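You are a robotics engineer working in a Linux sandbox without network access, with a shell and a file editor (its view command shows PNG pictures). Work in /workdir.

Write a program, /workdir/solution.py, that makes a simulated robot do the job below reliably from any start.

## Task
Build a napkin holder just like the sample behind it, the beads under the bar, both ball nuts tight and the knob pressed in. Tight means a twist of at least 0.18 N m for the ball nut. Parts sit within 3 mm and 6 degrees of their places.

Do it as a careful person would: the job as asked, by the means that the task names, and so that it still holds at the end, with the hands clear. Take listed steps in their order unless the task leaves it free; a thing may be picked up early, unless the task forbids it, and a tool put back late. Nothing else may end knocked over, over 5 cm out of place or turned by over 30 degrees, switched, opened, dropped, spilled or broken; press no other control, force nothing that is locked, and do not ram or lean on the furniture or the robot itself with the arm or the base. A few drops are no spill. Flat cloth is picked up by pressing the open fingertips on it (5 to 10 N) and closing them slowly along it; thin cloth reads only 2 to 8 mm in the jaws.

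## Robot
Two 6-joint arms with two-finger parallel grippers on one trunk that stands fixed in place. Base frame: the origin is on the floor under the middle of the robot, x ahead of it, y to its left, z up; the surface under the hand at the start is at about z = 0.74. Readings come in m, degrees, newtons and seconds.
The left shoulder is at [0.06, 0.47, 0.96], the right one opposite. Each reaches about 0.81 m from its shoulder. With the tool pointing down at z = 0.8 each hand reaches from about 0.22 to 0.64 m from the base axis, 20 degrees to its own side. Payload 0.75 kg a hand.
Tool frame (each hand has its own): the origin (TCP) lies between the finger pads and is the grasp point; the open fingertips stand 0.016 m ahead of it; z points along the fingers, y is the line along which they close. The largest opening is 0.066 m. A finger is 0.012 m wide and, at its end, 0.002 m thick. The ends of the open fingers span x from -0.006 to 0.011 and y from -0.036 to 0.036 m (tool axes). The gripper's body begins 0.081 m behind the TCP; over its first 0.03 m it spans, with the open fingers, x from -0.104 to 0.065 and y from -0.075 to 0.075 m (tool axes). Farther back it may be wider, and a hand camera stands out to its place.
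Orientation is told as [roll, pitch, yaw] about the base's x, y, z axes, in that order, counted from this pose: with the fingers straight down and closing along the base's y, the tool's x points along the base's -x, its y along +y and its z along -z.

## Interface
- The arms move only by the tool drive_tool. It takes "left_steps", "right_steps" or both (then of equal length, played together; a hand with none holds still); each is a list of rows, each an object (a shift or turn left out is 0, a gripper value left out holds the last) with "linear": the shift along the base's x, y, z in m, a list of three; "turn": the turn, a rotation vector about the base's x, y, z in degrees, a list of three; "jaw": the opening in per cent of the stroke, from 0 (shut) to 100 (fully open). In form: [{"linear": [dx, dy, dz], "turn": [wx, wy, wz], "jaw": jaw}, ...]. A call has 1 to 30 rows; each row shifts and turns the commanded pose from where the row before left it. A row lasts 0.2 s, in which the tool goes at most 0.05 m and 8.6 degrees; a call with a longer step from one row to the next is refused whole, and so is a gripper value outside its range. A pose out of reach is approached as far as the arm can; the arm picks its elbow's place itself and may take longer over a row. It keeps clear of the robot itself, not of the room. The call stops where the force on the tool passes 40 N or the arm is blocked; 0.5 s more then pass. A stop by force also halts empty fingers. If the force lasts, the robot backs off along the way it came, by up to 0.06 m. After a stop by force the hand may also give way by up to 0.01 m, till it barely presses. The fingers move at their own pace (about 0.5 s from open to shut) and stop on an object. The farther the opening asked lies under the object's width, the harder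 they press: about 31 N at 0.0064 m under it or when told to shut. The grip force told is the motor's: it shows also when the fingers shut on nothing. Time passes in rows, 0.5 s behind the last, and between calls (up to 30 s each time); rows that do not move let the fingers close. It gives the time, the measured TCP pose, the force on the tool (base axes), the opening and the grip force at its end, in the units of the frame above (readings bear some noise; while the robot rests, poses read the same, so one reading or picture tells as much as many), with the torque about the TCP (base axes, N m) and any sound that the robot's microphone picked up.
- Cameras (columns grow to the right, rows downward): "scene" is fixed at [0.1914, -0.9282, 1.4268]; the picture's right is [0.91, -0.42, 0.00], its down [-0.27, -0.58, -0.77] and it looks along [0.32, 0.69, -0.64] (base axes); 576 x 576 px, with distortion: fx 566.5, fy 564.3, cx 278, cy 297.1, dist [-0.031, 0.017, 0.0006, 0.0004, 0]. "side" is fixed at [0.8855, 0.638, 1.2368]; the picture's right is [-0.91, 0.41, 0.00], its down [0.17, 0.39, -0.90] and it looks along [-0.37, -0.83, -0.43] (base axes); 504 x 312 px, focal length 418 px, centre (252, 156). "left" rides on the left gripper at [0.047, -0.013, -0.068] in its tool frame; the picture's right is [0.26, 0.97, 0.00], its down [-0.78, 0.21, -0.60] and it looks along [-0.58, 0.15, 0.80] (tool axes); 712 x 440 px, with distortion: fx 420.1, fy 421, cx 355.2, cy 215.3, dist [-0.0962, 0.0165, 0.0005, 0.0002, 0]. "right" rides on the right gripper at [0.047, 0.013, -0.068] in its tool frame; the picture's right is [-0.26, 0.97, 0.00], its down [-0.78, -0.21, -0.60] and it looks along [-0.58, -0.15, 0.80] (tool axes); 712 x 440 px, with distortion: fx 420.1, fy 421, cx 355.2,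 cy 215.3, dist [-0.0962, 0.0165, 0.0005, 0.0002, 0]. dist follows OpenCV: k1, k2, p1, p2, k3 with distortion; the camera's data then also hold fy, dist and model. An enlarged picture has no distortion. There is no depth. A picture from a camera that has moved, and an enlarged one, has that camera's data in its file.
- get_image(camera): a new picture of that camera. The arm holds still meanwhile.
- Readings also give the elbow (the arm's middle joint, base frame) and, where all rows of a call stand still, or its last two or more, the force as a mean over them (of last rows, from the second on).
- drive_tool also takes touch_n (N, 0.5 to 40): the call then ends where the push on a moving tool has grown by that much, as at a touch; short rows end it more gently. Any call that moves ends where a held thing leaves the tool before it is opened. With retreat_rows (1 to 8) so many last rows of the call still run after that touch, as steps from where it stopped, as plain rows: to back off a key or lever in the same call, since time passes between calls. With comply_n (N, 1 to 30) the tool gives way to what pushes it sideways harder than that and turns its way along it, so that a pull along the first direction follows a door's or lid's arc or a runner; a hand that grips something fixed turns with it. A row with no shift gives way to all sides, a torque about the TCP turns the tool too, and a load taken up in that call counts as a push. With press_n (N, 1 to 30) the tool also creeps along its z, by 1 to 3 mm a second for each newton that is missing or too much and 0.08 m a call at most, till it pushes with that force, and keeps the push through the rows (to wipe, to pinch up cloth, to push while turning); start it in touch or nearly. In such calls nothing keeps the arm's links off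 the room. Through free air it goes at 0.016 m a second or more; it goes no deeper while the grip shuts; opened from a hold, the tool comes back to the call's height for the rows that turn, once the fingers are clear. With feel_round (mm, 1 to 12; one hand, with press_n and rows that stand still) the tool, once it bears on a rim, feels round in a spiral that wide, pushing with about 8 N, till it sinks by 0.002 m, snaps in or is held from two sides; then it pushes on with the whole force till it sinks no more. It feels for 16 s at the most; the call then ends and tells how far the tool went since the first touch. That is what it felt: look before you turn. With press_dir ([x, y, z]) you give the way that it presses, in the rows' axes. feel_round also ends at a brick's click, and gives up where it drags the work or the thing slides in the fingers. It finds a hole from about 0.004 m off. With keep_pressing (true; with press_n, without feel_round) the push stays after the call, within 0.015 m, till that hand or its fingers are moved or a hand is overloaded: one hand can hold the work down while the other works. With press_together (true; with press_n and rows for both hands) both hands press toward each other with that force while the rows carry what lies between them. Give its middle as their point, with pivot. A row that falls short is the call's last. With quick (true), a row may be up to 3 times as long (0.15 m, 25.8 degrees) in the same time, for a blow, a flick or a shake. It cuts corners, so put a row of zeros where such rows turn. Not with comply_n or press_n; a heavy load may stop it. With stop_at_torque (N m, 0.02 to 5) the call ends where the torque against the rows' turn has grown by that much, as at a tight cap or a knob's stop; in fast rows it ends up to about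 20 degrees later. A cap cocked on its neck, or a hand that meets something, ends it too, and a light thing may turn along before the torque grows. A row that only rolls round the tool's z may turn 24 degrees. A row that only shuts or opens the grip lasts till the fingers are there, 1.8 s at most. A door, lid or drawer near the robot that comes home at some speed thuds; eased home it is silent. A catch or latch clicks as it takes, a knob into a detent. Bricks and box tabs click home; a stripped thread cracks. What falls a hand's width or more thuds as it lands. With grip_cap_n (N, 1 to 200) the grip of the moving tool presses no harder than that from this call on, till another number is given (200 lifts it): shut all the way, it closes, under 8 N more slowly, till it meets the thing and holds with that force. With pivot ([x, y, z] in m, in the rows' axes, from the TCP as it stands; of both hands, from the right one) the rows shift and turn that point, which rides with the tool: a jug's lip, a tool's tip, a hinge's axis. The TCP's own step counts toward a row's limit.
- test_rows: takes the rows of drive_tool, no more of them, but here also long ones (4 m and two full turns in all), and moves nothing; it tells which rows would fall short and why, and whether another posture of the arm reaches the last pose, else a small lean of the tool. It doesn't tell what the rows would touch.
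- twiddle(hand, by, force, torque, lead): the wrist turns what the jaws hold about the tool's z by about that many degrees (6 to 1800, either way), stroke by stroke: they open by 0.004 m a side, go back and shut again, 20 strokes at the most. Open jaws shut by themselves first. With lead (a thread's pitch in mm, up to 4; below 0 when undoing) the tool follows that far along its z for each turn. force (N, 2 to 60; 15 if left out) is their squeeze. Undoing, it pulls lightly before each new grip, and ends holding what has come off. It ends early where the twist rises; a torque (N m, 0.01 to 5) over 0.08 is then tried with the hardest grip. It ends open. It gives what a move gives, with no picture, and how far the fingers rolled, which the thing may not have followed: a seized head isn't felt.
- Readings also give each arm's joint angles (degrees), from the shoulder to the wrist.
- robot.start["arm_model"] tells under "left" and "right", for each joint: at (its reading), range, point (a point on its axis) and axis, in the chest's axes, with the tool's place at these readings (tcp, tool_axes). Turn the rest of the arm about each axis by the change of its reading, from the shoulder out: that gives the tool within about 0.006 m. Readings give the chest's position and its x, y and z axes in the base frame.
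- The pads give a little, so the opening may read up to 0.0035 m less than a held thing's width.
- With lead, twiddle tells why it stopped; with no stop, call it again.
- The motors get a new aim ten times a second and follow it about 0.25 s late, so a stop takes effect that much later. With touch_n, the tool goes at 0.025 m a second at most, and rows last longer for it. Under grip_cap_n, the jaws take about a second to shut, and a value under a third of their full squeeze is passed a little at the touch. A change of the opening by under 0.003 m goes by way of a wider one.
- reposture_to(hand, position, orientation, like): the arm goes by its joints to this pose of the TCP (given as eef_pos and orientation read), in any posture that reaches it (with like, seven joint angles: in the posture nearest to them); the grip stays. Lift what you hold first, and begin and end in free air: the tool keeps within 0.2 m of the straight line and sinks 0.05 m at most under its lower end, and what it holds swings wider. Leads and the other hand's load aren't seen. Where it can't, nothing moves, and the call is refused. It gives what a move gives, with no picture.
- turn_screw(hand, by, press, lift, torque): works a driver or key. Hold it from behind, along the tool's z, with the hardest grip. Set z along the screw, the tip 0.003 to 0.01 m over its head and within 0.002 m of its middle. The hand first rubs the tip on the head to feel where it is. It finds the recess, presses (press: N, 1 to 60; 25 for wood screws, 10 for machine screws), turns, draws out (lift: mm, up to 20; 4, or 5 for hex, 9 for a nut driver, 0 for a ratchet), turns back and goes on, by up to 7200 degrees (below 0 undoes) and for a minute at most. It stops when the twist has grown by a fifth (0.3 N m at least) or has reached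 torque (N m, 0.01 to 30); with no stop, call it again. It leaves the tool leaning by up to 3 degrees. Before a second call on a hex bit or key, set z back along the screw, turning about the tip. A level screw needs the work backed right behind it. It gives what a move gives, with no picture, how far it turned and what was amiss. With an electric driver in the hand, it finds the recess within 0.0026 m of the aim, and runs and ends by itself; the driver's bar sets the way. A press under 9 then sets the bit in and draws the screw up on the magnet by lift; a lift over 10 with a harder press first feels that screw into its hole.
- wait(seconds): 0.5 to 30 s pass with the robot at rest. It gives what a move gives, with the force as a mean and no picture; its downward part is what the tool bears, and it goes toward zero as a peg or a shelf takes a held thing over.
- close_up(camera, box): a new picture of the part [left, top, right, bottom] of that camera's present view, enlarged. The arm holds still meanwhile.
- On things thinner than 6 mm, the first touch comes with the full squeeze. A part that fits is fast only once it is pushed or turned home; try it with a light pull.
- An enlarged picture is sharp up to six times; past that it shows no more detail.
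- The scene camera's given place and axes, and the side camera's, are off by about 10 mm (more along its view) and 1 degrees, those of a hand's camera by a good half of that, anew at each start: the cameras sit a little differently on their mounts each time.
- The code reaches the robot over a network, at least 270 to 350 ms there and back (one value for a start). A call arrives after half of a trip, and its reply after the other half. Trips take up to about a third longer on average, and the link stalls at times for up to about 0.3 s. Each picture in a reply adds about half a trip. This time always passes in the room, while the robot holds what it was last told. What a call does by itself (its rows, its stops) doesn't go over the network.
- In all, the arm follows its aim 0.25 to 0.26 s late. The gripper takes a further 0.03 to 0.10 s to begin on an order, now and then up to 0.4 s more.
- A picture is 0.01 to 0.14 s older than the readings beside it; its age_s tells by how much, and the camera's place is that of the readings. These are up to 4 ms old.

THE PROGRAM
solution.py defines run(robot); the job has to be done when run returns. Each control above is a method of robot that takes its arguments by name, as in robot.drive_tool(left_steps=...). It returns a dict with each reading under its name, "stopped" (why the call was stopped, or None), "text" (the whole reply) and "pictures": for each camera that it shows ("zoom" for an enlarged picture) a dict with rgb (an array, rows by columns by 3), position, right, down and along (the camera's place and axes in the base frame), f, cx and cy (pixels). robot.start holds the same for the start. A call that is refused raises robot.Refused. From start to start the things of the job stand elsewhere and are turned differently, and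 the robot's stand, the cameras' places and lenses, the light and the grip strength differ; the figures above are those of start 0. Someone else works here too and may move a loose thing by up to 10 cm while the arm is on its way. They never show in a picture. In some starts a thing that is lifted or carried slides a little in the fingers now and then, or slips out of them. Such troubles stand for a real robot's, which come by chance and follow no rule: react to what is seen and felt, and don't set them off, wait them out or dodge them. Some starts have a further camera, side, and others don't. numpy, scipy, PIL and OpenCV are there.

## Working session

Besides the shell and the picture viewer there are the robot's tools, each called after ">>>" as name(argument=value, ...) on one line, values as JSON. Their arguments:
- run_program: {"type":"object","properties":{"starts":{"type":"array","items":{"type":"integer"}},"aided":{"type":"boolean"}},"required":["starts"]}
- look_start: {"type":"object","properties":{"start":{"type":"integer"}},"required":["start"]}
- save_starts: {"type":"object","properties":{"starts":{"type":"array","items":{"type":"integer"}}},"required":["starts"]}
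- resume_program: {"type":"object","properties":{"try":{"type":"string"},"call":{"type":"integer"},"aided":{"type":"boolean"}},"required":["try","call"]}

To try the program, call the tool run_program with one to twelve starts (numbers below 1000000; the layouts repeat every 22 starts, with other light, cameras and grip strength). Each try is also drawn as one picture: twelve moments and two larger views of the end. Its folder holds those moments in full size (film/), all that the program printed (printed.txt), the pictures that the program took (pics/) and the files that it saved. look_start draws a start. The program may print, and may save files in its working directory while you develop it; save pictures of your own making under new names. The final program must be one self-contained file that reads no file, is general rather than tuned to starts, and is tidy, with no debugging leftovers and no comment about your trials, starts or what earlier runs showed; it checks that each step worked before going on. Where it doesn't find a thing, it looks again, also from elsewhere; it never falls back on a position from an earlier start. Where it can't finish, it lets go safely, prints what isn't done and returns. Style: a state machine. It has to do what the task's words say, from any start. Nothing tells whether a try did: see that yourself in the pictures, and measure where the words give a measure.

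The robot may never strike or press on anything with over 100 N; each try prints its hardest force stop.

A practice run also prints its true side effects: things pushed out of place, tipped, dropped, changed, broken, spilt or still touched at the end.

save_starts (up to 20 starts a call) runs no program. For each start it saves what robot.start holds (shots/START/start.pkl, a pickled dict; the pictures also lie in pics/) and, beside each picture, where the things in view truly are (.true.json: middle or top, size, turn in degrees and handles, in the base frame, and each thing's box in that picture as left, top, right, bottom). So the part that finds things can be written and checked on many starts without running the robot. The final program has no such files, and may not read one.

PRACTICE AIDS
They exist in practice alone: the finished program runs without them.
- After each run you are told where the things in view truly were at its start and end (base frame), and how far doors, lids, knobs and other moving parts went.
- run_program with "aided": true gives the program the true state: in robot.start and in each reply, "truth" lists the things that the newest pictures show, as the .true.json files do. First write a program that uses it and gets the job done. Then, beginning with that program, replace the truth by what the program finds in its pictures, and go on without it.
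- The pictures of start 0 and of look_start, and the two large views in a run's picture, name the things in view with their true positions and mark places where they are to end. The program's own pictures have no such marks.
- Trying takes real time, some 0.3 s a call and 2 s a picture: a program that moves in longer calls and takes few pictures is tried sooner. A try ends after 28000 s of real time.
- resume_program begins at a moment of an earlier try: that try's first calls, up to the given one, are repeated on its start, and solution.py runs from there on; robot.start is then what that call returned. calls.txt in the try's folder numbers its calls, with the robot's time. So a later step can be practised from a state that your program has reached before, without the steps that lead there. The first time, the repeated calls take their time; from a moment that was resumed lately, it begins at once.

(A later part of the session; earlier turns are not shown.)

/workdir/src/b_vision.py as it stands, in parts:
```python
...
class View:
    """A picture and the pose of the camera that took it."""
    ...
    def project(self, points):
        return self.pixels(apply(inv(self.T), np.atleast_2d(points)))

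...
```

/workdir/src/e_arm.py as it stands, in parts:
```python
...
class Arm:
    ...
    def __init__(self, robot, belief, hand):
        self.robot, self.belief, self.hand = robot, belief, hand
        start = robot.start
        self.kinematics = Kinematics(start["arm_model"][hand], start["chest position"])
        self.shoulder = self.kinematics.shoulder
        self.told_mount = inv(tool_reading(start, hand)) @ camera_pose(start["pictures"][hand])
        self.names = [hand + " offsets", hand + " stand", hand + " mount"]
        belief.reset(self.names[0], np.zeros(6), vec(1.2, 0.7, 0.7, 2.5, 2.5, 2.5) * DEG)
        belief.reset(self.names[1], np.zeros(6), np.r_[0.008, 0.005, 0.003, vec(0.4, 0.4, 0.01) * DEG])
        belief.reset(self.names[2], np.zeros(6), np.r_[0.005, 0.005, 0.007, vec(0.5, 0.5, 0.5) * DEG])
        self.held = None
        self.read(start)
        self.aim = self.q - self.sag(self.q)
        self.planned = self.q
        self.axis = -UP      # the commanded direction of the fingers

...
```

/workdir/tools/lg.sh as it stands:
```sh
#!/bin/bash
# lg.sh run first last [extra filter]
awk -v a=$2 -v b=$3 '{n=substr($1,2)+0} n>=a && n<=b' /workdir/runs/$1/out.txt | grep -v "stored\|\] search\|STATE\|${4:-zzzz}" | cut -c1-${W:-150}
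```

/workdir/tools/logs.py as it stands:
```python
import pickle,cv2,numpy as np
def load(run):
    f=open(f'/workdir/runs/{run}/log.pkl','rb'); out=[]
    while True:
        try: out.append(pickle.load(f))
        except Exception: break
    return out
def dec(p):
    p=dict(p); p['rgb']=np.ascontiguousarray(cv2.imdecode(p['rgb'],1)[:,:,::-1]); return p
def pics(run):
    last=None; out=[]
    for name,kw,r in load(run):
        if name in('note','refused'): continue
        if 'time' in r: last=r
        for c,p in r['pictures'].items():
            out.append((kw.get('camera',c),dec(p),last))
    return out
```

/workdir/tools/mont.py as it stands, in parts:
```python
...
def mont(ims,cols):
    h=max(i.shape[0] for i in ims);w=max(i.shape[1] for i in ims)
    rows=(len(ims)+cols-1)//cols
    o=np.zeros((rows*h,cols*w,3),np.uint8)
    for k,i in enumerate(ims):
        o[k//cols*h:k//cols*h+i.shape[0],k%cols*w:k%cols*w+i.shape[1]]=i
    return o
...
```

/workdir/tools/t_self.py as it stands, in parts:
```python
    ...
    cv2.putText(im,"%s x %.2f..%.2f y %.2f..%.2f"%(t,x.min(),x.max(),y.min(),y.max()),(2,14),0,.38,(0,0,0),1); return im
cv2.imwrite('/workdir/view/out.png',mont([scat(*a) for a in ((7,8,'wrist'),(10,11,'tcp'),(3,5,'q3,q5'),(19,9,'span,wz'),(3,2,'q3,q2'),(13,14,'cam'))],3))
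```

>>> run_program(starts=[6,1,18,28], aided=true)

```text
start 6: the program crashed; ended at 75 s after 37 calls; force stops 0; side effects: none; picture: runs/022_start6/film.png
truly, at the start (base frame, m): holder base middle [0.406, -0.067, 0.796], turned 84.0 degrees; teal bead middle [0.288, 0.305, 0.762], turned -123.0 degrees; teal bead middle [0.306, 0.263, 0.762], turned -90.0 degrees; teal weight bar middle [0.476, -0.313, 0.762], turned -89.0 degrees; name plate middle [0.521, 0.235, 0.774], turned -90.0 degrees; dark spindle middle [0.451, 0.319, 0.786], turned -90.0 degrees; dark spindle middle [0.451, 0.151, 0.786], turned -90.0 degrees; dark spindle middle [0.381, 0.263, 0.786], turned -90.0 degrees; dark spindle middle [0.381, 0.207, 0.786], turned -90.0 degrees; pale spindle middle [0.451, 0.263, 0.786], turned -90.0 degrees; pale spindle middle [0.451, 0.207, 0.786], turned -90.0 degrees; pale spindle middle [0.381, 0.319, 0.786], turned -90.0 degrees; pale spindle middle [0.381, 0.151, 0.786], turned -90.0 degrees; top rail middle [0.561, -0.342, 0.755], turned -55.0 degrees; top rail middle [0.349, -0.385, 0.762], turned 74.0 degrees; brass collar middle [0.29, -0.006, 0.744], turned -122.0 degrees
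truly, at the end (base frame, m): holder base middle [0.406, -0.067, 0.796], turned 84.0 degrees; teal bead middle [0.288, 0.305, 0.762], turned -123.0 degrees; teal bead middle [0.306, 0.263, 0.762], turned -90.0 degrees; teal weight bar middle [0.476, -0.313, 0.762], turned -89.0 degrees; name plate middle [0.521, 0.235, 0.774], turned -90.0 degrees; dark spindle middle [0.451, 0.319, 0.786], turned -90.0 degrees; dark spindle middle [0.451, 0.151, 0.786], turned -90.0 degrees; dark spindle middle [0.381, 0.263, 0.786], turned -90.0 degrees; dark spindle middle [0.381, 0.207, 0.786], turned -90.0 degrees; pale spindle middle [0.451, 0.263, 0.786], turned -90.0 degrees; pale spindle middle [0.451, 0.207, 0.786], turned -90.0 degrees; pale spindle middle [0.381, 0.319, 0.786], turned -90.0 degrees; pale spindle middle [0.381, 0.151, 0.786], turned -90.0 degrees; top rail middle [0.561, -0.342, 0.755], turned -55.0 degrees; top rail middle [0.349, -0.385, 0.762], turned 74.0 degrees; brass collar middle [0.29, -0.006, 0.744], turned -122.0 degrees
a ball nut is not where it was
Traceback (most recent call last):
  File "solution.py", line 2687, in run
    job.run(dev_start(job))  #dbg
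    ~~~~~~~^^^^^^^^^^^^^^^^
  File "solution.py", line 2463, in run
    state = state()
  File "solution.py", line 2839, in take_stock
    nuts = sorted(w.stages[6], key=lambda seat: norm((seat.T[:3, 3] - job.arms[1].shoulder)[:2]))
                  ~~~~~~~~^^^
IndexError: list index out of range

start 1: the program ran to its end; ended at 314 s after 153 calls; force stops 0; side effects: none; picture: runs/022_start1/film.png
truly, at the start (base frame, m): holder base middle [0.372, -0.15, 0.796], turned -72.0 degrees; teal bead middle [0.295, 0.243, 0.762], turned -144.0 degrees; teal bead middle [0.278, 0.209, 0.762], turned -94.0 degrees; teal weight bar middle [0.515, -0.44, 0.762], turned -94.0 degrees; name plate middle [0.49, 0.167, 0.774], turned -94.0 degrees; dark spindle middle [0.426, 0.255, 0.786], turned -94.0 degrees; dark spindle middle [0.415, 0.088, 0.786], turned -94.0 degrees; dark spindle middle [0.353, 0.204, 0.786], turned -94.0 degrees; dark spindle middle [0.349, 0.148, 0.786], turned -94.0 degrees; pale spindle middle [0.422, 0.199, 0.786], turned -94.0 degrees; pale spindle middle [0.419, 0.143, 0.786], turned -94.0 degrees; pale spindle middle [0.356, 0.26, 0.786], turned -94.0 degrees; pale spindle middle [0.345, 0.092, 0.786], turned -94.0 degrees; top rail middle [0.6, -0.4, 0.746], turned -89.0 degrees; top rail middle [0.379, -0.448, 0.762], turned 81.0 degrees; brass collar middle [0.475, 0.28, 0.76], turned -176.0 degrees
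truly, at the end (base frame, m): holder base middle [0.452, -0.212, 0.796], turned 180.0 degrees; teal bead middle [0.295, 0.243, 0.762], turned -144.0 degrees; teal bead middle [0.278, 0.209, 0.762], turned -94.0 degrees; teal weight bar middle [0.515, -0.44, 0.762], turned -94.0 degrees; name plate middle [0.49, 0.167, 0.774], turned -94.0 degrees; dark spindle middle [0.426, 0.255, 0.786], turned -94.0 degrees; dark spindle middle [0.415, 0.088, 0.786], turned -94.0 degrees; dark spindle middle [0.353, 0.204, 0.786], turned -94.0 degrees; dark spindle middle [0.349, 0.148, 0.786], turned -94.0 degrees; pale spindle middle [0.422, 0.199, 0.786], turned -94.0 degrees; pale spindle middle [0.419, 0.143, 0.786], turned -94.0 degrees; pale spindle middle [0.356, 0.26, 0.786], turned -94.0 degrees; pale spindle middle [0.345, 0.092, 0.786], turned -94.0 degrees; top rail middle [0.6, -0.4, 0.746], turned -89.0 degrees; top rail middle [0.379, -0.448, 0.762], turned 81.0 degrees; brass collar middle [0.475, 0.28, 0.76], turned -176.0 degrees

start 18: the program ran to its end; ended at 334 s after 158 calls; force stops 0; side effects: none; picture: runs/022_start18/film.png
truly, at the start (base frame, m): holder base middle [0.38, -0.099, 0.796], turned 5.0 degrees; teal bead middle [0.265, 0.253, 0.762], turned -78.0 degrees; teal bead middle [0.283, 0.194, 0.762], turned -90.0 degrees; teal weight bar middle [0.653, -0.444, 0.757], turned -78.0 degrees; name plate middle [0.497, 0.165, 0.774], turned -90.0 degrees; dark spindle middle [0.428, 0.249, 0.786], turned -90.0 degrees; dark spindle middle [0.427, 0.081, 0.786], turned -90.0 degrees; dark spindle middle [0.358, 0.194, 0.786], turned -90.0 degrees; dark spindle middle [0.357, 0.138, 0.786], turned -90.0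 degrees; pale spindle middle [0.428, 0.193, 0.786], turned -90.0 degrees; pale spindle middle [0.427, 0.137, 0.786], turned -90.0 degrees; pale spindle middle [0.358, 0.25, 0.786], turned -90.0 degrees; pale spindle middle [0.357, 0.082, 0.786], turned -90.0 degrees; top rail middle [0.541, -0.394, 0.762], turned 88.0 degrees; top rail middle [0.456, -0.428, 0.762], turned 63.0 degrees; brass collar middle [0.547, 0.258, 0.744], turned 145.0 degrees
truly, at the end (base frame, m): holder base middle [0.359, -0.149, 0.796], turned -33.0 degrees; teal bead middle [0.265, 0.253, 0.762], turned -78.0 degrees; teal bead middle [0.283, 0.194, 0.762], turned -90.0 degrees; teal weight bar middle [0.654, -0.444, 0.757], turned -79.0 degrees; name plate middle [0.497, 0.165, 0.774], turned -90.0 degrees; dark spindle middle [0.428, 0.249, 0.786], turned -90.0 degrees; dark spindle middle [0.427, 0.081, 0.786], turned -90.0 degrees; dark spindle middle [0.358, 0.194, 0.786], turned -90.0 degrees; dark spindle middle [0.357, 0.138, 0.786], turned -90.0 degrees; pale spindle middle [0.428, 0.193, 0.786], turned -90.0 degrees; pale spindle middle [0.427, 0.137, 0.786], turned -90.0 degrees; pale spindle middle [0.358, 0.25, 0.786], turned -90.0 degrees; pale spindle middle [0.357, 0.082, 0.786], turned -90.0 degrees; top rail middle [0.541, -0.394, 0.762], turned 88.0 degrees; top rail middle [0.456, -0.428, 0.762], turned 63.0 degrees; brass collar middle [0.547, 0.258, 0.744], turned 145.0 degrees

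start 28: the program ran to its end; ended at 318 s after 144 calls; force stops 0; side effects: none; picture: runs/022_start28/film.png
truly, at the start (base frame, m): holder base middle [0.406, -0.067, 0.796], turned 84.0 degrees; teal bead middle [0.288, 0.305, 0.762], turned -123.0 degrees; teal bead middle [0.306, 0.263, 0.762], turned -90.0 degrees; teal weight bar middle [0.476, -0.314, 0.762], turned -89.0 degrees; name plate middle [0.521, 0.234, 0.774], turned -90.0 degrees; dark spindle middle [0.451, 0.318, 0.786], turned -90.0 degrees; dark spindle middle [0.451, 0.15, 0.786], turned -90.0 degrees; dark spindle middle [0.381, 0.263, 0.786], turned -90.0 degrees; dark spindle middle [0.381, 0.207, 0.786], turned -90.0 degrees; pale spindle middle [0.451, 0.262, 0.786], turned -90.0 degrees; pale spindle middle [0.451, 0.206, 0.786], turned -90.0 degrees; pale spindle middle [0.381, 0.319, 0.786], turned -90.0 degrees; pale spindle middle [0.381, 0.151, 0.786], turned -90.0 degrees; top rail middle [0.561, -0.343, 0.755], turned -55.0 degrees; top rail middle [0.349, -0.385, 0.762], turned 74.0 degrees; brass collar middle [0.538, -0.001, 0.744], turned -146.0 degrees
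truly, at the end (base frame, m): holder base middle [0.435, -0.072, 0.796], turned 56.0 degrees; teal bead middle [0.288, 0.305, 0.762], turned -123.0 degrees; teal bead middle [0.306, 0.263, 0.762], turned -90.0 degrees; teal weight bar middle [0.476, -0.317, 0.762], turned -90.0 degrees; name plate middle [0.521, 0.234, 0.774], turned -90.0 degrees; dark spindle middle [0.451, 0.318, 0.786], turned -90.0 degrees; dark spindle middle [0.451, 0.15, 0.786], turned -90.0 degrees; dark spindle middle [0.381, 0.263, 0.786], turned -90.0 degrees; dark spindle middle [0.381, 0.207, 0.786], turned -90.0 degrees; pale spindle middle [0.451, 0.262, 0.786], turned -90.0 degrees; pale spindle middle [0.451, 0.206, 0.786], turned -90.0 degrees; pale spindle middle [0.381, 0.319, 0.786], turned -90.0 degrees; pale spindle middle [0.381, 0.151, 0.786], turned -90.0 degrees; top rail middle [0.561, -0.344, 0.755], turned -55.0 degrees; top rail middle [0.348, -0.387, 0.762], turned 73.0 degrees; brass collar middle [0.29, -0.006, 0.744], turned -122.0 degrees
```

```bash
cd /workdir; for s in 6 1; do echo == $s; W=230 tools/lg.sh 022_start$s 30 400 "settle\|go right\|go left\|  ! \|confirm"; done
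```

```text
== 6
[35] MOVE ball nut right 0.0/0.0 True [ 0.27 -0.24  0.77] [ 0.4  -0.15  0.85]
[37] look right base 1.00/97/0
[37] refind ball nut 0.00 0.01/64 [ 0.56  0.17  0.04 -0.   -0.    0.  ]
[37] TROUBLE a ball nut is not where it was
== 1
[35] MOVE ball nut right 0.3/0.3 True [ 0.31 -0.36  0.77] [ 0.4  -0.23  0.85]
[37] look right
[37] refind ball nut 1.00 1.00/64 [-0.5  -0.46 -0.04 -0.01 -0.    0.07]
[40] down [ 0.72  0.28  0.26 -0.29 -0.1  -0.32] [ 2.1 -0.3  2.1]
[41] grip 23.9 23.9 [ 0.02  0.36 -0.1  -0.38  0.08 -0.26] [ 0.8 -1.4  3.1]
[44] look right base 0.99/235/1
[44] hold ball nut [(0.93, 44)] [ 0.59  0.08 -0.32  0.   -0.   -0.  ]
[46] look right base 0.99/180/0
[46] hold ball nut [(0.94, 44)] [ 0.25  0.06 -0.36  0.   -0.   -0.  ]
[48] sink [-0.32 -0.05 -3.53] [ 0.4 -0.7  0.4] 0.0
[53] nut 0.89/65 [-2.08 -0.31  6.06] in hand [-0.68  1.02  7.34]
[55] stroke 0.1 False q6 161 [ 0.03 -0.07  0.08] [-1.  -0.9  0. ] w 24.1
[58] nut 0.89/66 [ 0.31 -0.38  5.26] in hand [-0.44  0.6   7.31]
[60] stroke 0.1 False q6 162 [ 0.05 -0.02  0.01] [ 0.  -0.6  0.1] w 23.7
[63] nut 0.90/64 [0.35 0.2  4.49] in hand [0.29 0.41 7.49]
[65] stroke 0.1 False q6 162 [ 0.13 -0.05 -0.01] [-0.7 -0.8  0.1] w 24.1
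[68] nut 0.90/65 [-0.43  0.02  3.81] in hand [ 0.63 -0.62  7.7 ]
[70] stroke 0.1 False q6 162 [ 0.08 -0.02  0.06] [-0.5 -1.3  0. ] w 23.8
[73] nut 0.90/65 [-0.03 -0.59  2.82] in hand [-0.46  1.31  8.39]
[75] stroke 0.1 False q6 162 [0.02 0.11 0.02] [ 0.2  0.  -0.4] w 23.3
[78] nut 0.91/65 [-0.05 -0.69  2.08] in hand [-0.59  1.79  9.08]
[80] stroke 0.1 True q6 90 [-0.01 -0.02 -0.14] [-0.5 -0.1 -0.1] w 23.4
[83] nut 0.95/64 [0.38 1.14 1.17] in hand [1.96 3.63 7.93]
[86] down [-0.56  0.41 -0.11  0.11  0.14 -0.08] [ 0.4 -0.9  0.6]
[88] nut 0.88/66 [0.14 0.02 1.04] in hand [0.02 1.35 5.08]
[88] ([0.372, -0.15], -74.0)
[91] stroke 0.15 True q6 -157 [-0.02 -0.11 -0.07] [ 0.1 -0.2 -0.4] w 22.7
[95] nut 0.88/66 [0.12 0.82 1.11] in hand [-1.25 -0.5   4.79]
[95] ([0.372, -0.149], -74.0)
[98] stroke 0.19 True q6 -153 [-0.05 -0.06 -0.08] [-0.1 -0.8 -0.5] w 23.1
[102] nut 0.87/67 [-0.42 -0.11  1.12] in hand [-0.55 -0.74  4.58]
[102] ([0.372, -0.149], -74.0)
[105] stroke 0.23 False q6 -119 [ 0.01 -0.09  0.18] [-1.2 -1.9  0.4] w 22.1
[109] nut 0.89/59 [-4.19 -0.75  0.87] in hand [-3.61 -5.5   4.51]
[113] down [ 0.06  0.57 -0.42 -0.12  0.17  0.13] [-0.1  0.   2.2]
[115] nut 0.91/66 [ 0.05 -0.1   1.17] in hand [-0.55  1.37  4.05]
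[115] ([0.373, -0.149], -78.0)
[118] stroke 0.23 False q6 -119 [ 0.   -0.09  0.22] [-1.5 -0.4 -0.4] w 22.6
[122] nut 0.91/68 [-6.17  3.97  1.36] in hand [-3.02 -2.56  4.08]
[124] down [-0.2  -0.43  0.1  -0.12  0.01 -0.06] [ 0.6 -0.4  1.5]
[126] nut 0.94/66 [-0.12  0.13  1.22] in hand [0.34 0.02 5.16]
[126] ([0.384, -0.143], -90.0)
[129] stroke 0.27 False q6 -119 [ 0.2  -0.06  0.28] [-1.7  0.  -0.1] w 22.7
[133] nut 0.89/67 [-6.22  4.18  1.35] in hand [-1.92 -2.48  5.59]
[133] ([0.417, -0.149], -119.0)
[136] stroke 0.31 False q6 -119 [-0.18 -0.01  0.21] [0.6 1.1 0. ] w 23.1
[140] nut 0.92/69 [-3.97  4.38  1.54] in hand [-4.26 -2.38  6.6 ]
[142] down [-0.14 -0.38 -0.23  0.08 -0.06 -0.14] [-0.3  0.1  2.1]
[144] nut 0.98/65 [0.09 0.05 1.44] in hand [1.09 0.23 4.71]
[144] ([0.446, -0.18], -155.0)
[147] stroke 0.36 False q6 -120 [-0.12  0.01  0.26] [0.3 1.1 2.4] w 23.0
[151] nut 0.94/69 [-2.46  3.01  1.49] in hand [ 0.06 -0.24  4.45]
[151] ([0.449, -0.194], -167.0)
[152] ['fingers rolled: 12.0', 'strokes: 2', 'stopped: the twist at the wrist rose to the torque asked for'] -149.284
[153] nut 0.96/67 [ 0.57 -0.37  1.36] in hand [ 0.86 -0.47  4.77]
[153] ([0.452, -0.212], 180.0)
```

```bash
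cd /workdir; for s in 18 28; do echo == $s; W=200 tools/lg.sh 022_start$s 44 400 "settle\|go right\|go left\|  ! \|confirm\|down \|look\|hold"; done; grep "search ball" runs/022_start6/out.txt
```

```text
== 18
[51] sink [-0.24 -0.58 -5.03] [-1.2 -0.6  3. ] 0.0
[56] nut 0.95/66 [-0.91 -0.16  6.1 ] in hand [-0.44  0.23  5.82]
[58] stroke 0.1 False q6 161 [ 0.11 -0.06  0.05] [-0.7 -1.6  0.1] w 22.8
[61] nut 0.94/66 [-0.6  -0.6   5.27] in hand [-0.36  0.47  5.65]
[63] stroke 0.1 False q6 161 [ 0.06 -0.02  0.06] [-1.  -1.3 -0.7] w 22.5
[66] nut 0.94/66 [-0.34  0.16  4.35] in hand [-1.14  0.19  5.93]
[68] stroke 0.1 False q6 161 [ 0.14 -0.18  0.06] [-0.4 -0.9  0.6] w 22.8
[71] nut 0.95/66 [-0.37 -1.12  3.45] in hand [-0.32  0.09  6.1 ]
[73] stroke 0.1 False q6 162 [ 0.03 -0.03  0.  ] [-1.2 -1.9 -0.4] w 22.7
[76] nut 0.92/66 [0.24 0.3  2.52] in hand [ 0.47 -0.37  6.11]
[78] stroke 0.1 False q6 161 [0.05 0.15 0.05] [ 1.1  1.  -0.3] w 22.7
[81] nut 0.95/66 [0.   0.26 1.91] in hand [-0.08 -0.15  6.93]
[83] stroke 0.1 True q6 45 [ 0.05  0.13 -0.17] [ 0.8 -0.6  0. ] w 22.7
[86] nut 0.93/66 [0.22 0.32 1.08] in hand [-0.38  0.63  7.44]
[86] ([0.379, -0.109], -2.0)
[89] stroke 0.15 True q6 -159 [-0.07  0.09 -0.12] [0.  2.2 0.9] w 23.4
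[93] nut 0.96/65 [0.17 1.14 1.13] in hand [-0.38  0.6   7.73]
[93] ([0.379, -0.109], -2.0)
[96] stroke 0.19 True q6 -125 [-0.1   0.11 -0.03] [ 0.5  2.3 -0.1] w 23.2
[100] nut 0.99/64 [2.48 1.83 1.15] in hand [-1.21  1.24  7.99]
[100] ([0.367, -0.15], -34.0)
[103] stroke 0.23 True q6 -155 [-0.03  0.06 -0.08] [0.6 2.5 0.2] w 23.1
[107] nut 0.99/64 [0.08 1.29 1.08] in hand [-2.13  0.23  8.16]
[112] nut 0.94/66 [ 0.12 -0.    1.06] in hand [0.41 0.21 4.1 ]
[112] ([0.367, -0.149], -35.0)
[115] stroke 0.23 True q6 -127 [0.04 0.17 0.07] [1.  1.2 1.7] w 21.8
[119] nut 0.90/68 [-3.39 -0.57  0.85] in hand [-5.4 -2.6  4.8]
[124] nut 0.94/66 [-0.09  0.09  1.12] in hand [-0.01 -0.63  4.51]
[124] ([0.364, -0.149], -35.0)
[127] stroke 0.27 True q6 -159 [-0.08  0.08  0.01] [0.7 1.  0. ] w 22.8
[131] nut 0.93/66 [ 0.14 -0.29  0.97] in hand [-0.59  0.59  4.76]
[131] ([0.364, -0.149], -35.0)
[134] stroke 0.31 True q6 -146 [ 0.   -0.26 -0.26] [-1.6  0.3  0.3] w 22.8
[138] nut 0.91/67 [-1.68 -0.57  1.  ] in hand [-3.6  -0.84  4.97]
[144] nut 0.94/66 [-0.26 -0.03  0.97] in hand [ 0.76 -0.69  4.96]
[144] ([0.362, -0.149], -34.0)
[147] stroke 0.36 False q6 -119 [ 0.08 -0.08  0.56] [ 1.4 -0.1  2.7] w 22.0
[151] nut 0.94/67 [-2.97  0.66  1.14] in hand [-3.18 -3.19  5.36]
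[156] nut 0.95/66 [ 0.07 -0.38  1.04] in hand [-1.19 -0.29  4.23]
[156] ([0.359, -0.149], -34.0)
[157] ['fingers rolled: 4.0', 'strokes: 2', 'stopped: the twist at the wrist rose to the torque asked for'] -154.476
[158] nut 0.93/67 [-0.47 -0.92  1.06] in hand [-4.56  0.51  3.7 ]
[158] ([0.359, -0.149], -33.0)
== 28
[48] sink [ 0.73  0.47 -0.86] [1.4 0.7 1.3] 0.0
[49] sink [-0.49 -0.56 -4.3 ] [ 0.  -1.9  1.6] 2.5
[54] nut 0.94/65 [0.16 0.23 6.8 ] in hand [-0.69  1.83  4.42]
[56] stroke 0.1 False q6 161 [-0.01  0.01  0.04] [-0.8 -0.4 -0.5] w 22.8
[59] nut 0.91/65 [ 0.76 -0.29  5.96] in hand [-0.36  0.89  4.53]
[61] stroke 0.1 False q6 162 [ 0.09 -0.15  0.08] [-1.6 -0.8 -0.5] w 22.8
[64] nut 0.90/65 [-0.55  0.37  4.92] in hand [-1.1   1.33  4.73]
[66] stroke 0.1 False q6 161 [ 0.07 -0.15  0.08] [-1.2 -0.8 -0.5] w 22.7
[69] nut 0.95/65 [ 1.07 -0.87  4.56] in hand [0.4  1.99 4.94]
[71] stroke 0.1 False q6 162 [ 0.02 -0.04  0.07] [1.6 1.  0. ] w 22.7
[74] nut 0.93/65 [-0.3   1.03  3.07] in hand [1.98 0.2  5.5 ]
[76] stroke 0.1 False q6 161 [-0.09 -0.02  0.07] [ 1.1  1.  -0.3] w 22.8
[79] nut 0.93/64 [0.34 0.4  2.15] in hand [1.45 0.22 6.85]
[81] stroke 0.1 True q6 77 [ 0.    0.02 -0.13] [-0.9 -0.9 -0.2] w 23.3
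[84] nut 0.96/64 [-1.48  4.64  1.58] in hand [3.45 2.82 3.68]
[89] nut 0.93/65 [ 0.16 -0.04  1.31] in hand [0.76 0.28 4.63]
[89] ([0.435, -0.071], 61.0)
[92] stroke 0.15 True q6 -142 [ 0.06  0.02 -0.01] [-1.4 -1.4 -0.9] w 22.8
[96] nut 0.94/65 [-0.49  0.27  1.66] in hand [ 0.42 -0.89  4.43]
[96] ([0.435, -0.071], 61.0)
[99] stroke 0.19 True q6 -141 [ 0.03  0.06 -0.01] [-0.5 -0.5  0.3] w 22.8
[103] nut 0.94/65 [-0.28 -0.49  1.52] in hand [1.35 0.34 3.16]
[103] ([0.434, -0.072], 61.0)
[106] stroke 0.23 True q6 -138 [-0.08  0.09  0.04] [-1.   0.1 -1.6] w 22.9
[110] nut 0.93/65 [-0.22 -0.03  1.55] in hand [ 1.13 -0.13  2.97]
[110] ([0.434, -0.072], 61.0)
[113] stroke 0.23 True q6 -139 [-0.07  0.08 -0.01] [ 0.3  0.9 -2.4] w 22.7
[117] nut 0.92/66 [ 0.15 -0.12  1.66] in hand [0.15 0.87 2.14]
[117] ([0.434, -0.072], 61.0)
[120] stroke 0.27 True q6 -137 [-0.03  0.05  0.07] [-0.5  0.6 -0.8] w 23.0
[124] nut 0.92/66 [-0.21  0.3   1.77] in hand [0.6  0.85 1.58]
[124] ([0.434, -0.072], 61.0)
[127] stroke 0.31 False q6 -119 [ 0.05 -0.06  0.34] [ 1.  -0.7  1.3] w 23.2
[131] nut 0.93/59 [-2.69  0.21  1.44] in hand [-1.53 -2.96  0.75]
[131] ([0.432, -0.072], 60.0)
[134] stroke 0.36 True q6 -143 [-0.09  0.07 -0.02] [-0.6  1.1  0.6] w 22.1
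[138] nut 0.92/68 [-0.76 -2.32  1.73] in hand [-5.44 -1.52  0.27]
[142] nut 0.93/65 [-0.25 -0.11  1.44] in hand [ 1.3  -0.84  5.46]
[142] ([0.429, -0.073], 62.0)
[143] ['fingers rolled: 28.0', 'strokes: 2', 'stopped: the twist at the wrist rose to the torque asked for'] -128.303
[144] nut 0.87/69 [-2.02  4.6   1.6 ] in hand [-6.09 -0.27  9.01]
[144] ([0.435, -0.072], 56.0)
[35] search ball nut (np.float64(1.0), array([ 270.87, -244.48,  768.49]), array([0., 0., 1.]))
[35] search ball nut (np.float64(1.0), array([ 270.71, -365.17,  768.54]), array([0., 0., 1.]))
```

```bash
cd /workdir; python tools/t_calls.py 022_start28 79 128 | cut -c1-170 | sed 's/stopped in row/STOP/'; cd tools; cat > t_n.py <<'E'
from lib import *
run=sys.argv[1]; calls=list(map(int,sys.argv[2:])); n=0; ims=[]; cur=None
for name,kw,r in load(run):
    if name not in('note','refused','start'):
        n+=1; cur=View(dec(list(r['pictures'].values())[0])) if n in calls and r.get('pictures') else None
    elif name=='note' and cur is not None:
        if kw=='view': cur.T=r[1]
        if kw=='part':
            u=cur.project(r[1][:3,3])[0].astype(int); im=cur.rgb[max(u[1]-70,0):u[1]+70,u[0]-70:u[0]+70,::-1].astype(np.float32)
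            g=cv2.GaussianBlur(im,(0,0),1.2); g=g/(cv2.GaussianBlur(im,(0,0),10)+1); g=np.clip(128+(g.mean(2)-1)*900,0,255).astype(np.uint8)
            ims.append(cv2.resize(cv2.cvtColor(g,cv2.COLOR_GRAY2BGR),(280,280))); cv2.putText(ims[-1],str(n),(3,14),0,.5,(0,255,255),1)
cv2.imwrite('/workdir/view/out.png',mont(ims,4))
E
python t_n.py 022_start28 79 89 96 103 110 117 124 131
```

```text
80 r 1 cmd [0. 0. 0.] [0 0 0] got [0.1 0.2 0.1] q [  43.2   29.2   86.8    1.4   64.5 -161.5] F [-2.7 -1.4  0.5] w23.3 t184.1 
81 r 17 cmd [0. 0. 0.] [  -1.4   10.7 -323.8] got [-2.8  6.  -0.2] q [43.7 29.3 86.7  2.2 63.9 77.2] F [-0.9 -0.9 -0.2] w23.3 t187.8 STOP 14 (right hand): the t
82 r 1 cmd [0. 0. 0.] [0 0 0] got [ 0.1 -0.2  0.1] q [43.7 29.3 86.7  2.1 64.  77. ] F [-1.4 -1.9 -0.2] w37.5 t189.0 
83 r 11 cmd [0. 0. 0.] [ -1.1 -12.3 238.7] got [-1.5  0.2 -3.7] q [  43.6   29.2   87.6    2.6   62.8 -162. ] F [-0.7  0.6 -1.4] w37.5 t192.1 
85 r 5 cmd [-2.9 -2.8  8.5] [-1.9  0.9  0.4] got [ 4.2 -4.  18.4] q [  43.2   27.9   85.9    1.9   66.1 -162.9] F [0.2 0.4 1.6] w37.5 t194.6 
86 r 8 cmd [-0.   3.2  2.7] [-0.8 -0.1 -0.3] got [-0.7  3.5  3.2] q [  43.8   28.5   84.3    1.1   67.8 -161.3] F [1.8 0.3 1.5] w37.5 t197.0 
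87 r 6 cmd [  0.1  -0.1 -20.3] [0. 0. 0.] got [  0.1   0.2 -20.6] q [  43.8   30.2   85.7    1.1   64.7 -161.3] F [1.8 0.4 2.6] w37.5 t199.1 
88 r 1 cmd [4.2 1.2 7.2] [ 0.5 -0.7 -0.3] got [ 0.  -0.7 -0.4] q [  43.8   30.2   85.8    1.    64.8 -161.3] F [-2.4 -2.6 -0.8] w37.5 t200.2 
90 r 1 cmd [0. 0. 0.] [0 0 0] got [0.  0.1 0.2] q [  43.8   30.2   85.7    1.    64.9 -161.3] F [-0.7 -0.3  1.1] w23.9 t202.1 
91 r 1 cmd [-1.1 -1.1 -3.1] [-0.3  0.3  0. ] got [0. 0. 0.] q [  43.8   30.2   85.7    1.    64.9 -161.3] F [-2.8 -2.4  1.3] w23.9 t203.1 
92 r 22 cmd [0. 0. 0.] [ -0.1   0.3 -44. ] got [ 0.5  0.4 -0.2] q [  43.8   30.2   85.7    1.1   64.7 -141.6] F [-1.4 -1.4 -0.9] w22.8 t207.5 STOP 11 (right han
93 r 1 cmd [-2.  -1.9 -2.2] [-0.5  0.5  0. ] got [0. 0. 0.] q [  43.8   30.2   85.7    1.    64.7 -141.7] F [0.6 1.2 0.2] w22.8 t208.6 
94 r 1 cmd [0. 0. 0.] [0 0 0] got [-0.8 -0.9  0. ] q [  43.8   30.2   85.7    1.    65.  -141.8] F [-0.4 -0.1  0.6] w36.7 t209.8 
95 r 1 cmd [0. 0. 0.] [-0.  -0.5 20.2] got [ 0.5 -0.2 -0.1] q [  43.8   30.2   85.7    0.8   65.  -161.2] F [1.1 1.1 0.9] w36.7 t210.9 
97 r 1 cmd [0. 0. 0.] [0 0 0] got [-0.7  0.5 -0.1] q [  43.9   30.2   85.7    0.9   64.9 -162.1] F [ 0.   1.6 -0.2] w23.6 t212.8 
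98 r 1 cmd [-1.1 -1.1 -3.1] [-0.3  0.3  0. ] got [ 0.  -0.1 -0.1] q [  43.9   30.2   85.7    0.9   64.9 -162.1] F [1.2 1.3 4.2] w23.6 t213.9 
99 r 22 cmd [0. 0. 0.] [ -0.1   0.9 -44. ] got [-0.6  0.1 -0.8] q [  43.9   30.2   86.     1.    64.7 -141.4] F [-0.5 -0.5  0.3] w22.8 t219.1 STOP 12 (right han
100 r 1 cmd [-0.5 -0.4 -0.1] [-0.1  0.1  0. ] got [ 0.   0.  -0.1] q [  43.9   30.2   86.     1.    64.7 -141.4] F [ 0.   0.8 -0.3] w22.8 t220.2 
101 r 1 cmd [0. 0. 0.] [0 0 0] got [-0.6 -0.4 -0.1] q [  43.9   30.2   86.     1.1   64.8 -141.8] F [-1.1 -1.2 -0.3] w36.9 t221.5 
102 r 1 cmd [0. 0. 0.] [ 0.  -0.4 20.2] got [ 0.3 -0.2 -0.1] q [  43.9   30.2   86.     1.    64.8 -161.5] F [ 0.  -0.3  0.2] w36.9 t222.6 
104 r 1 cmd [0. 0. 0.] [0 0 0] got [0.  0.1 0. ] q [  43.9   30.2   86.     0.9   64.8 -161.7] F [1.1 1.2 0.4] w24.0 t224.5 
105 r 1 cmd [-1.1 -1.1 -3. ] [-0.3  0.3  0. ] got [ 0.  -0.1  0. ] q [  43.9   30.2   86.1    0.9   64.7 -161.8] F [0.9 1.4 4.8] w24.0 t225.6 
106 r 22 cmd [0. 0. 0.] [ -0.3   0.7 -44. ] got [ 0.1  0.5 -0.1] q [  44.    30.2   86.     0.9   64.6 -138.4] F [-1.   0.1 -1.6] w22.9 t230.4 STOP 13 (right ha
107 r 1 cmd [-1.4 -0.8 -2.1] [-0.2  0.4 -0.1] got [0. 0. 0.] q [  44.    30.2   86.1    0.9   64.6 -138.8] F [2.2 1.7 2.3] w22.9 t231.4 
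108 r 1 cmd [0. 0. 0.] [0 0 0] got [ 0.1 -0.1  0.2] q [  44.    30.2   86.1    0.8   64.6 -138.8] F [-0.8 -0.6  0.6] w37.1 t233.1 
109 r 1 cmd [0. 0. 0.] [-0.  -0.5 23.2] got [ 0.  -0.5  0. ] q [  44.    30.2   86.1    0.7   64.7 -160.9] F [1.1 0.9 0.5] w37.1 t234.2 
111 r 1 cmd [0. 0. 0.] [0 0 0] got [-0.3  0.4 -0.1] q [  44.    30.2   86.1    0.7   64.6 -161.4] F [0.7 0.5 2.5] w24.0 t236.0 
112 r 1 cmd [-1.1 -1.1 -3. ] [-0.3  0.3  0. ] got [ 0.1 -0.1 -0.1] q [  44.    30.2   86.1    0.7   64.6 -161.5] F [3.3 2.6 7. ] w24.0 t237.1 
113 r 22 cmd [0. 0. 0.] [ -0.2   0.7 -44. ] got [-0.3  0.4 -0.7] q [  44.    30.2   86.2    0.9   64.4 -139.3] F [ 0.3  0.9 -2.4] w22.7 t241.2 STOP 13 (right ha
114 r 1 cmd [-0.4 -0.1 -2. ] [-0.1  0.1 -0. ] got [ 0.1  0.  -0.1] q [  44.    30.2   86.3    0.8   64.3 -139.4] F [1.4 1.9 3.6] w22.7 t242.3 
115 r 1 cmd [0. 0. 0.] [0 0 0] got [ 0.2 -0.2  0.1] q [  44.    30.2   86.3    0.7   64.4 -139.4] F [-0.5 -0.5 -0.8] w36.8 t244.0 
116 r 1 cmd [0. 0. 0.] [-0.  -0.5 22.6] got [0.6 0.3 0.1] q [  44.    30.2   86.2    0.7   64.1 -161.7] F [2.2 1.6 1.4] w36.8 t245.0 
118 r 1 cmd [0. 0. 0.] [0 0 0] got [-0.3 -0.3 -0.2] q [  44.    30.2   86.3    0.7   64.2 -162. ] F [-0.3 -0.7 -1.3] w23.6 t246.9 
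119 r 1 cmd [-1.1 -1.1 -3. ] [-0.3  0.3  0. ] got [0. 0. 0.] q [  44.    30.2   86.3    0.7   64.2 -162. ] F [ 0.3 -0.2  4.3] w23.6 t247.9 
120 r 22 cmd [0. 0. 0.] [ -0.2   0.7 -44. ] got [-0.3  0.2 -0.4] q [  44.1   30.2   86.3    0.6   64.2 -137.1] F [-0.5  0.6 -0.8] w23.0 t253.3 STOP 14 (right ha
121 r 1 cmd [-0.6  0.  -0.8] [ 0.   0.2 -0.1] got [ 0.   0.  -0.1] q [  44.1   30.2   86.3    0.5   64.2 -137.2] F [-0.9  1.  -0.1] w23.0 t254.4 
122 r 1 cmd [0. 0. 0.] [0 0 0] got [-1.  -0.3  0. ] q [  44.1   30.2   86.2    0.7   64.6 -137.3] F [-1.7 -2.   0.2] w36.8 t255.7 
123 r 2 cmd [0. 0. 0.] [-0.1 -0.5 24.7] got [1.  0.6 0. ] q [  44.1   30.2   86.2    0.6   64.2 -161.4] F [1.3 0.5 0.5] w36.8 t256.9 
125 r 1 cmd [0. 0. 0.] [0 0 0] got [ 0.2 -0.2 -0.1] q [  44.1   30.2   86.3    0.5   64.1 -161.6] F [0.7 1.7 1.9] w23.4 t258.8 
126 r 1 cmd [-1.7 -1.7 -4.5] [-0.5  0.5  0. ] got [0. 0. 0.] q [  44.1   30.2   86.3    0.5   64.1 -161.6] F [1.9 2.3 6. ] w23.4 t259.9 
127 r 22 cmd [0. 0. 0.] [ -0.1   0.5 -44. ] got [ 0.8 -1.2 -1. ] q [  43.9   30.3   86.4    0.7   63.9 -119.5] F [ 1.  -0.7  1.3] w23.2 t267.1 
128 r 1 cmd [2.8 0.8 3.3] [ 0.6 -0.5  1.4] got [-0.1  0.   0.1] q [  43.9   30.3   86.4    0.7   64.  -119.7] F [-1.3  0.2 -0.4] w23.2 t268.2 
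```

View /workdir/view/out.png

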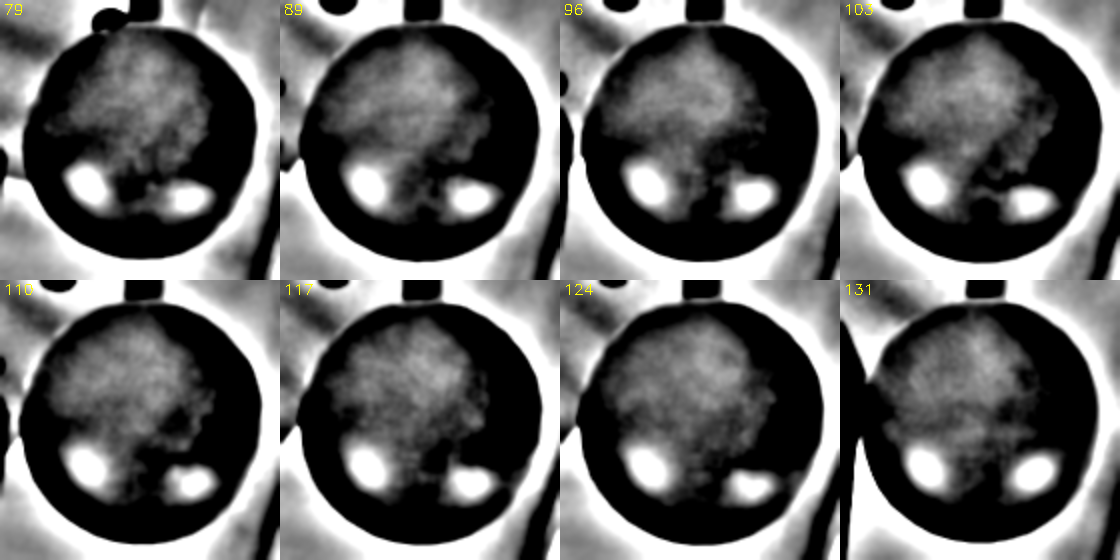

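```bash
cd /workdir; for r in "022_start1 88 150" "022_start18 86 150"; do python tools/t_calls.py $r | grep -B1 " r 22 cmd" | grep -v "^--" | sed 's/stopped in row/STOP/; s/cmd.*got/got/' | cut -c1-140; echo; done; python tools/t_calls.py 022_start1 52 80 | grep -B1 " r 17 cmd" | grep -v "^--" | sed 's/stopped in row/STOP/; s/cmd.*got/got/' | cut -c1-140
```

```text
90 r 1 got [ 0.2  0.1 -0.2] q [  36.9   19.6  103.6   -0.3   54.3 -162.1] F [1.2 0.1 0.1] w22.8 t196.2 
91 r 22 got [ 0.6  0.1 -0.2] q [  36.8   19.6  103.6   -0.2   54.2 -157. ] F [ 0.1 -0.2 -0.4] w22.7 t198.0 STOP 4 (right hand): the torque g
97 r 1 got [ 0.   0.  -0.1] q [  36.8   19.6  103.6   -0.4   54.  -161.8] F [0.8 0.2 1.1] w23.0 t204.2 
98 r 22 got [-1.3 -0.4 -0.1] q [  36.8   19.6  103.7   -0.2   54.3 -152.6] F [-0.1 -0.8 -0.5] w23.1 t207.2 STOP 7 (right hand): the torque g
104 r 1 got [ 0.1  0.  -0.1] q [  36.8   19.6  103.7   -0.3   54.3 -161.7] F [1.7 2.  6. ] w23.3 t213.4 
105 r 22 got [ 0.  -2.6 -0.3] q [  36.7   19.6  103.8   -0.7   54.6 -118.6] F [-1.2 -1.9  0.4] w22.1 t221.8 
117 r 1 got [-0.1 -0.3 -0.1] q [  37.4   19.3  104.3   -0.7   54.2 -161.8] F [ 1.1 -0.3 -0.2] w23.8 t237.2 
118 r 22 got [-3.3  1.3 -0.4] q [  37.4   19.3  104.2    0.1   54.7 -118.9] F [-1.5 -0.4 -0.4] w22.6 t246.0 
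128 r 1 got [-0.1 -0.1 -0.3] q [  38.4   18.6  105.1   -0.8   54.2 -162.6] F [-1.5 -0.1 -0.9] w22.7 t257.8 
129 r 22 got [-2.5  2.8 -0.1] q [  38.7   18.6  105.    -0.2   54.3 -119.5] F [-1.7  0.  -0.1] w22.7 t264.2 
135 r 1 got [ 0.1  0.1 -0.1] q [  38.8   18.6  104.9   -0.1   54.7 -161.3] F [-0.6 -1.7  2.5] w23.4 t270.6 
136 r 22 got [-1.4  3.6 -0.1] q [  39.    18.7  104.8    0.6   54.4 -118.9] F [0.6 1.1 0. ] w23.1 t278.6 
146 r 2 got [ 0.1  0.  -0.1] q [  40.2   18.2  105.8   -0.5   53.9 -162.8] F [0.1 0.  5. ] w23.5 t291.0 
147 r 22 got [-1.6  2.5 -0.5] q [  40.3   18.3  105.8    0.2   53.9 -120.1] F [0.3 1.1 2.4] w23.0 t297.8 

88 r 1 got [0. 0. 0.] q [  56.9   24.4   95.6   -1.8   61.  -162.2] F [-1.4 -1.   2.1] w23.4 t205.6 
89 r 22 got [0. 0. 0.] q [  56.9   24.4   95.6   -1.9   61.  -158.6] F [0.  2.2 0.9] w23.4 t207.2 STOP 3 (right hand): the torque grew by th
95 r 1 got [ 0.1  1.  -0.1] q [  56.9   24.4   95.5   -1.6   60.6 -161.9] F [0.2 0.6 0.2] w23.1 t213.8 
96 r 22 got [ 2.5 -0.2  0. ] q [  56.9   24.4   95.5   -2.3   60.3 -125.3] F [ 0.5  2.3 -0.1] w23.2 t222.0 STOP 19 (right hand): the torque 
102 r 1 got [0. 0. 0.] q [  56.9   24.4   95.4   -2.1   60.  -161.8] F [-0.7 -2.5  0.6] w23.1 t228.8 
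103 r 22 got [ 0.7  0.1 -0.1] q [  56.9   24.4   95.4   -2.2   60.  -155.2] F [0.6 2.5 0.2] w23.1 t231.4 STOP 5 (right hand): the torque gre
114 r 1 got [0.1 0.  0. ] q [  57.1   25.3   94.8   -2.4   60.8 -161.1] F [0.  1.3 1. ] w22.6 t246.4 
115 r 22 got [ 3.2 -0.6  0.4] q [  56.9   25.3   94.8   -2.9   60.4 -127.1] F [1.  1.2 1.7] w21.8 t252.8 STOP 18 (right hand): the torque gr
126 r 1 got [0.  0.1 0.1] q [  57.1   25.1   95.    -1.7   61.1 -161.6] F [-0.9 -0.1  0.3] w22.7 t267.8 
127 r 22 got [0.3 0.1 0. ] q [  57.2   25.1   95.    -1.9   61.  -158.7] F [0.7 1.  0. ] w22.8 t269.4 STOP 3 (right hand): the torque grew b
133 r 1 got [0.3 0.  0. ] q [  57.2   25.1   94.9   -2.    61.  -161.8] F [0.1 0.3 3. ] w22.8 t275.9 
134 r 22 got [1.7 0.4 0. ] q [  57.1   25.1   94.9   -2.2   60.7 -145.6] F [-1.6  0.3  0.3] w22.8 t279.6 STOP 11 (right hand): the torque gr
146 r 2 got [ 0.5  0.9 -0.2] q [  57.4   24.7   95.6   -2.    60.7 -161.2] F [0.1 1.6 1.4] w22.6 t297.0 
147 r 22 got [ 2.1 -0.8 -0.1] q [  57.1   24.6   95.7   -1.8   60.5 -118.7] F [ 1.4 -0.1  2.7] w22.0 t303.9 

54 r 1 got [ 0.4 -0.5 -0.1] q [  37.    18.9  103.    -0.6   55.8 -162.2] F [-1.3 -1.2  0.2] w24.1 t111.8 
55 r 17 got [ 0.4  0.2 -0.6] q [ 37.   19.  103.   -0.6  55.6 161. ] F [-1.  -0.9  0. ] w24.1 t118.0 
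59 r 1 got [ 0.9 -0.1  0.1] q [  37.    19.   103.    -0.7   55.7 -161.5] F [-0.4 -1.9  0.3] w23.5 t124.8 
60 r 17 got [-0.4  0.5 -0.5] q [ 37.   19.1 103.1  -0.5  55.6 161.7] F [ 0.  -0.6  0.1] w23.7 t130.2 
64 r 1 got [ 0.  -0.1  0. ] q [  37.    19.1  103.    -0.6   55.9 -161.5] F [-0.5 -2.   0.7] w24.1 t136.9 
65 r 17 got [-0.2 -0.1 -0.7] q [ 36.9  19.1 103.1  -0.4  55.8 161.7] F [-0.7 -0.8  0.1] w24.1 t142.4 
69 r 1 got [0.3 0.5 0. ] q [  37.    19.1  103.1   -0.6   55.8 -161.8] F [-0.7 -1.   0. ] w23.8 t149.1 
70 r 17 got [-0.1  0.5 -0.2] q [ 37.   19.2 103.1  -0.6  55.8 161.7] F [-0.5 -1.3  0. ] w23.8 t155.3 
74 r 1 got [-0.4 -0.8  0. ] q [  37.    19.2  103.1   -0.7   55.9 -161.9] F [-1.7 -1.2 -0.6] w23.4 t162.0 
75 r 17 got [ 0.3  0.3 -0.4] q [ 37.   19.2 103.1  -0.6  55.7 161.8] F [ 0.2  0.  -0.4] w23.3 t168.3 
79 r 1 got [ 0.8 -0.4 -0.2] q [  36.9   19.2  103.    -0.8   55.6 -161.5] F [1.6 0.8 0.1] w23.4 t175.0 
80 r 17 got [-2.1  1.6 -0.5] q [ 37.   19.2 103.2  -0.1  55.6  89.8] F [-0.5 -0.1 -0.1] w23.4 t181.3 STOP 14 (right hand): the torque grew b
```

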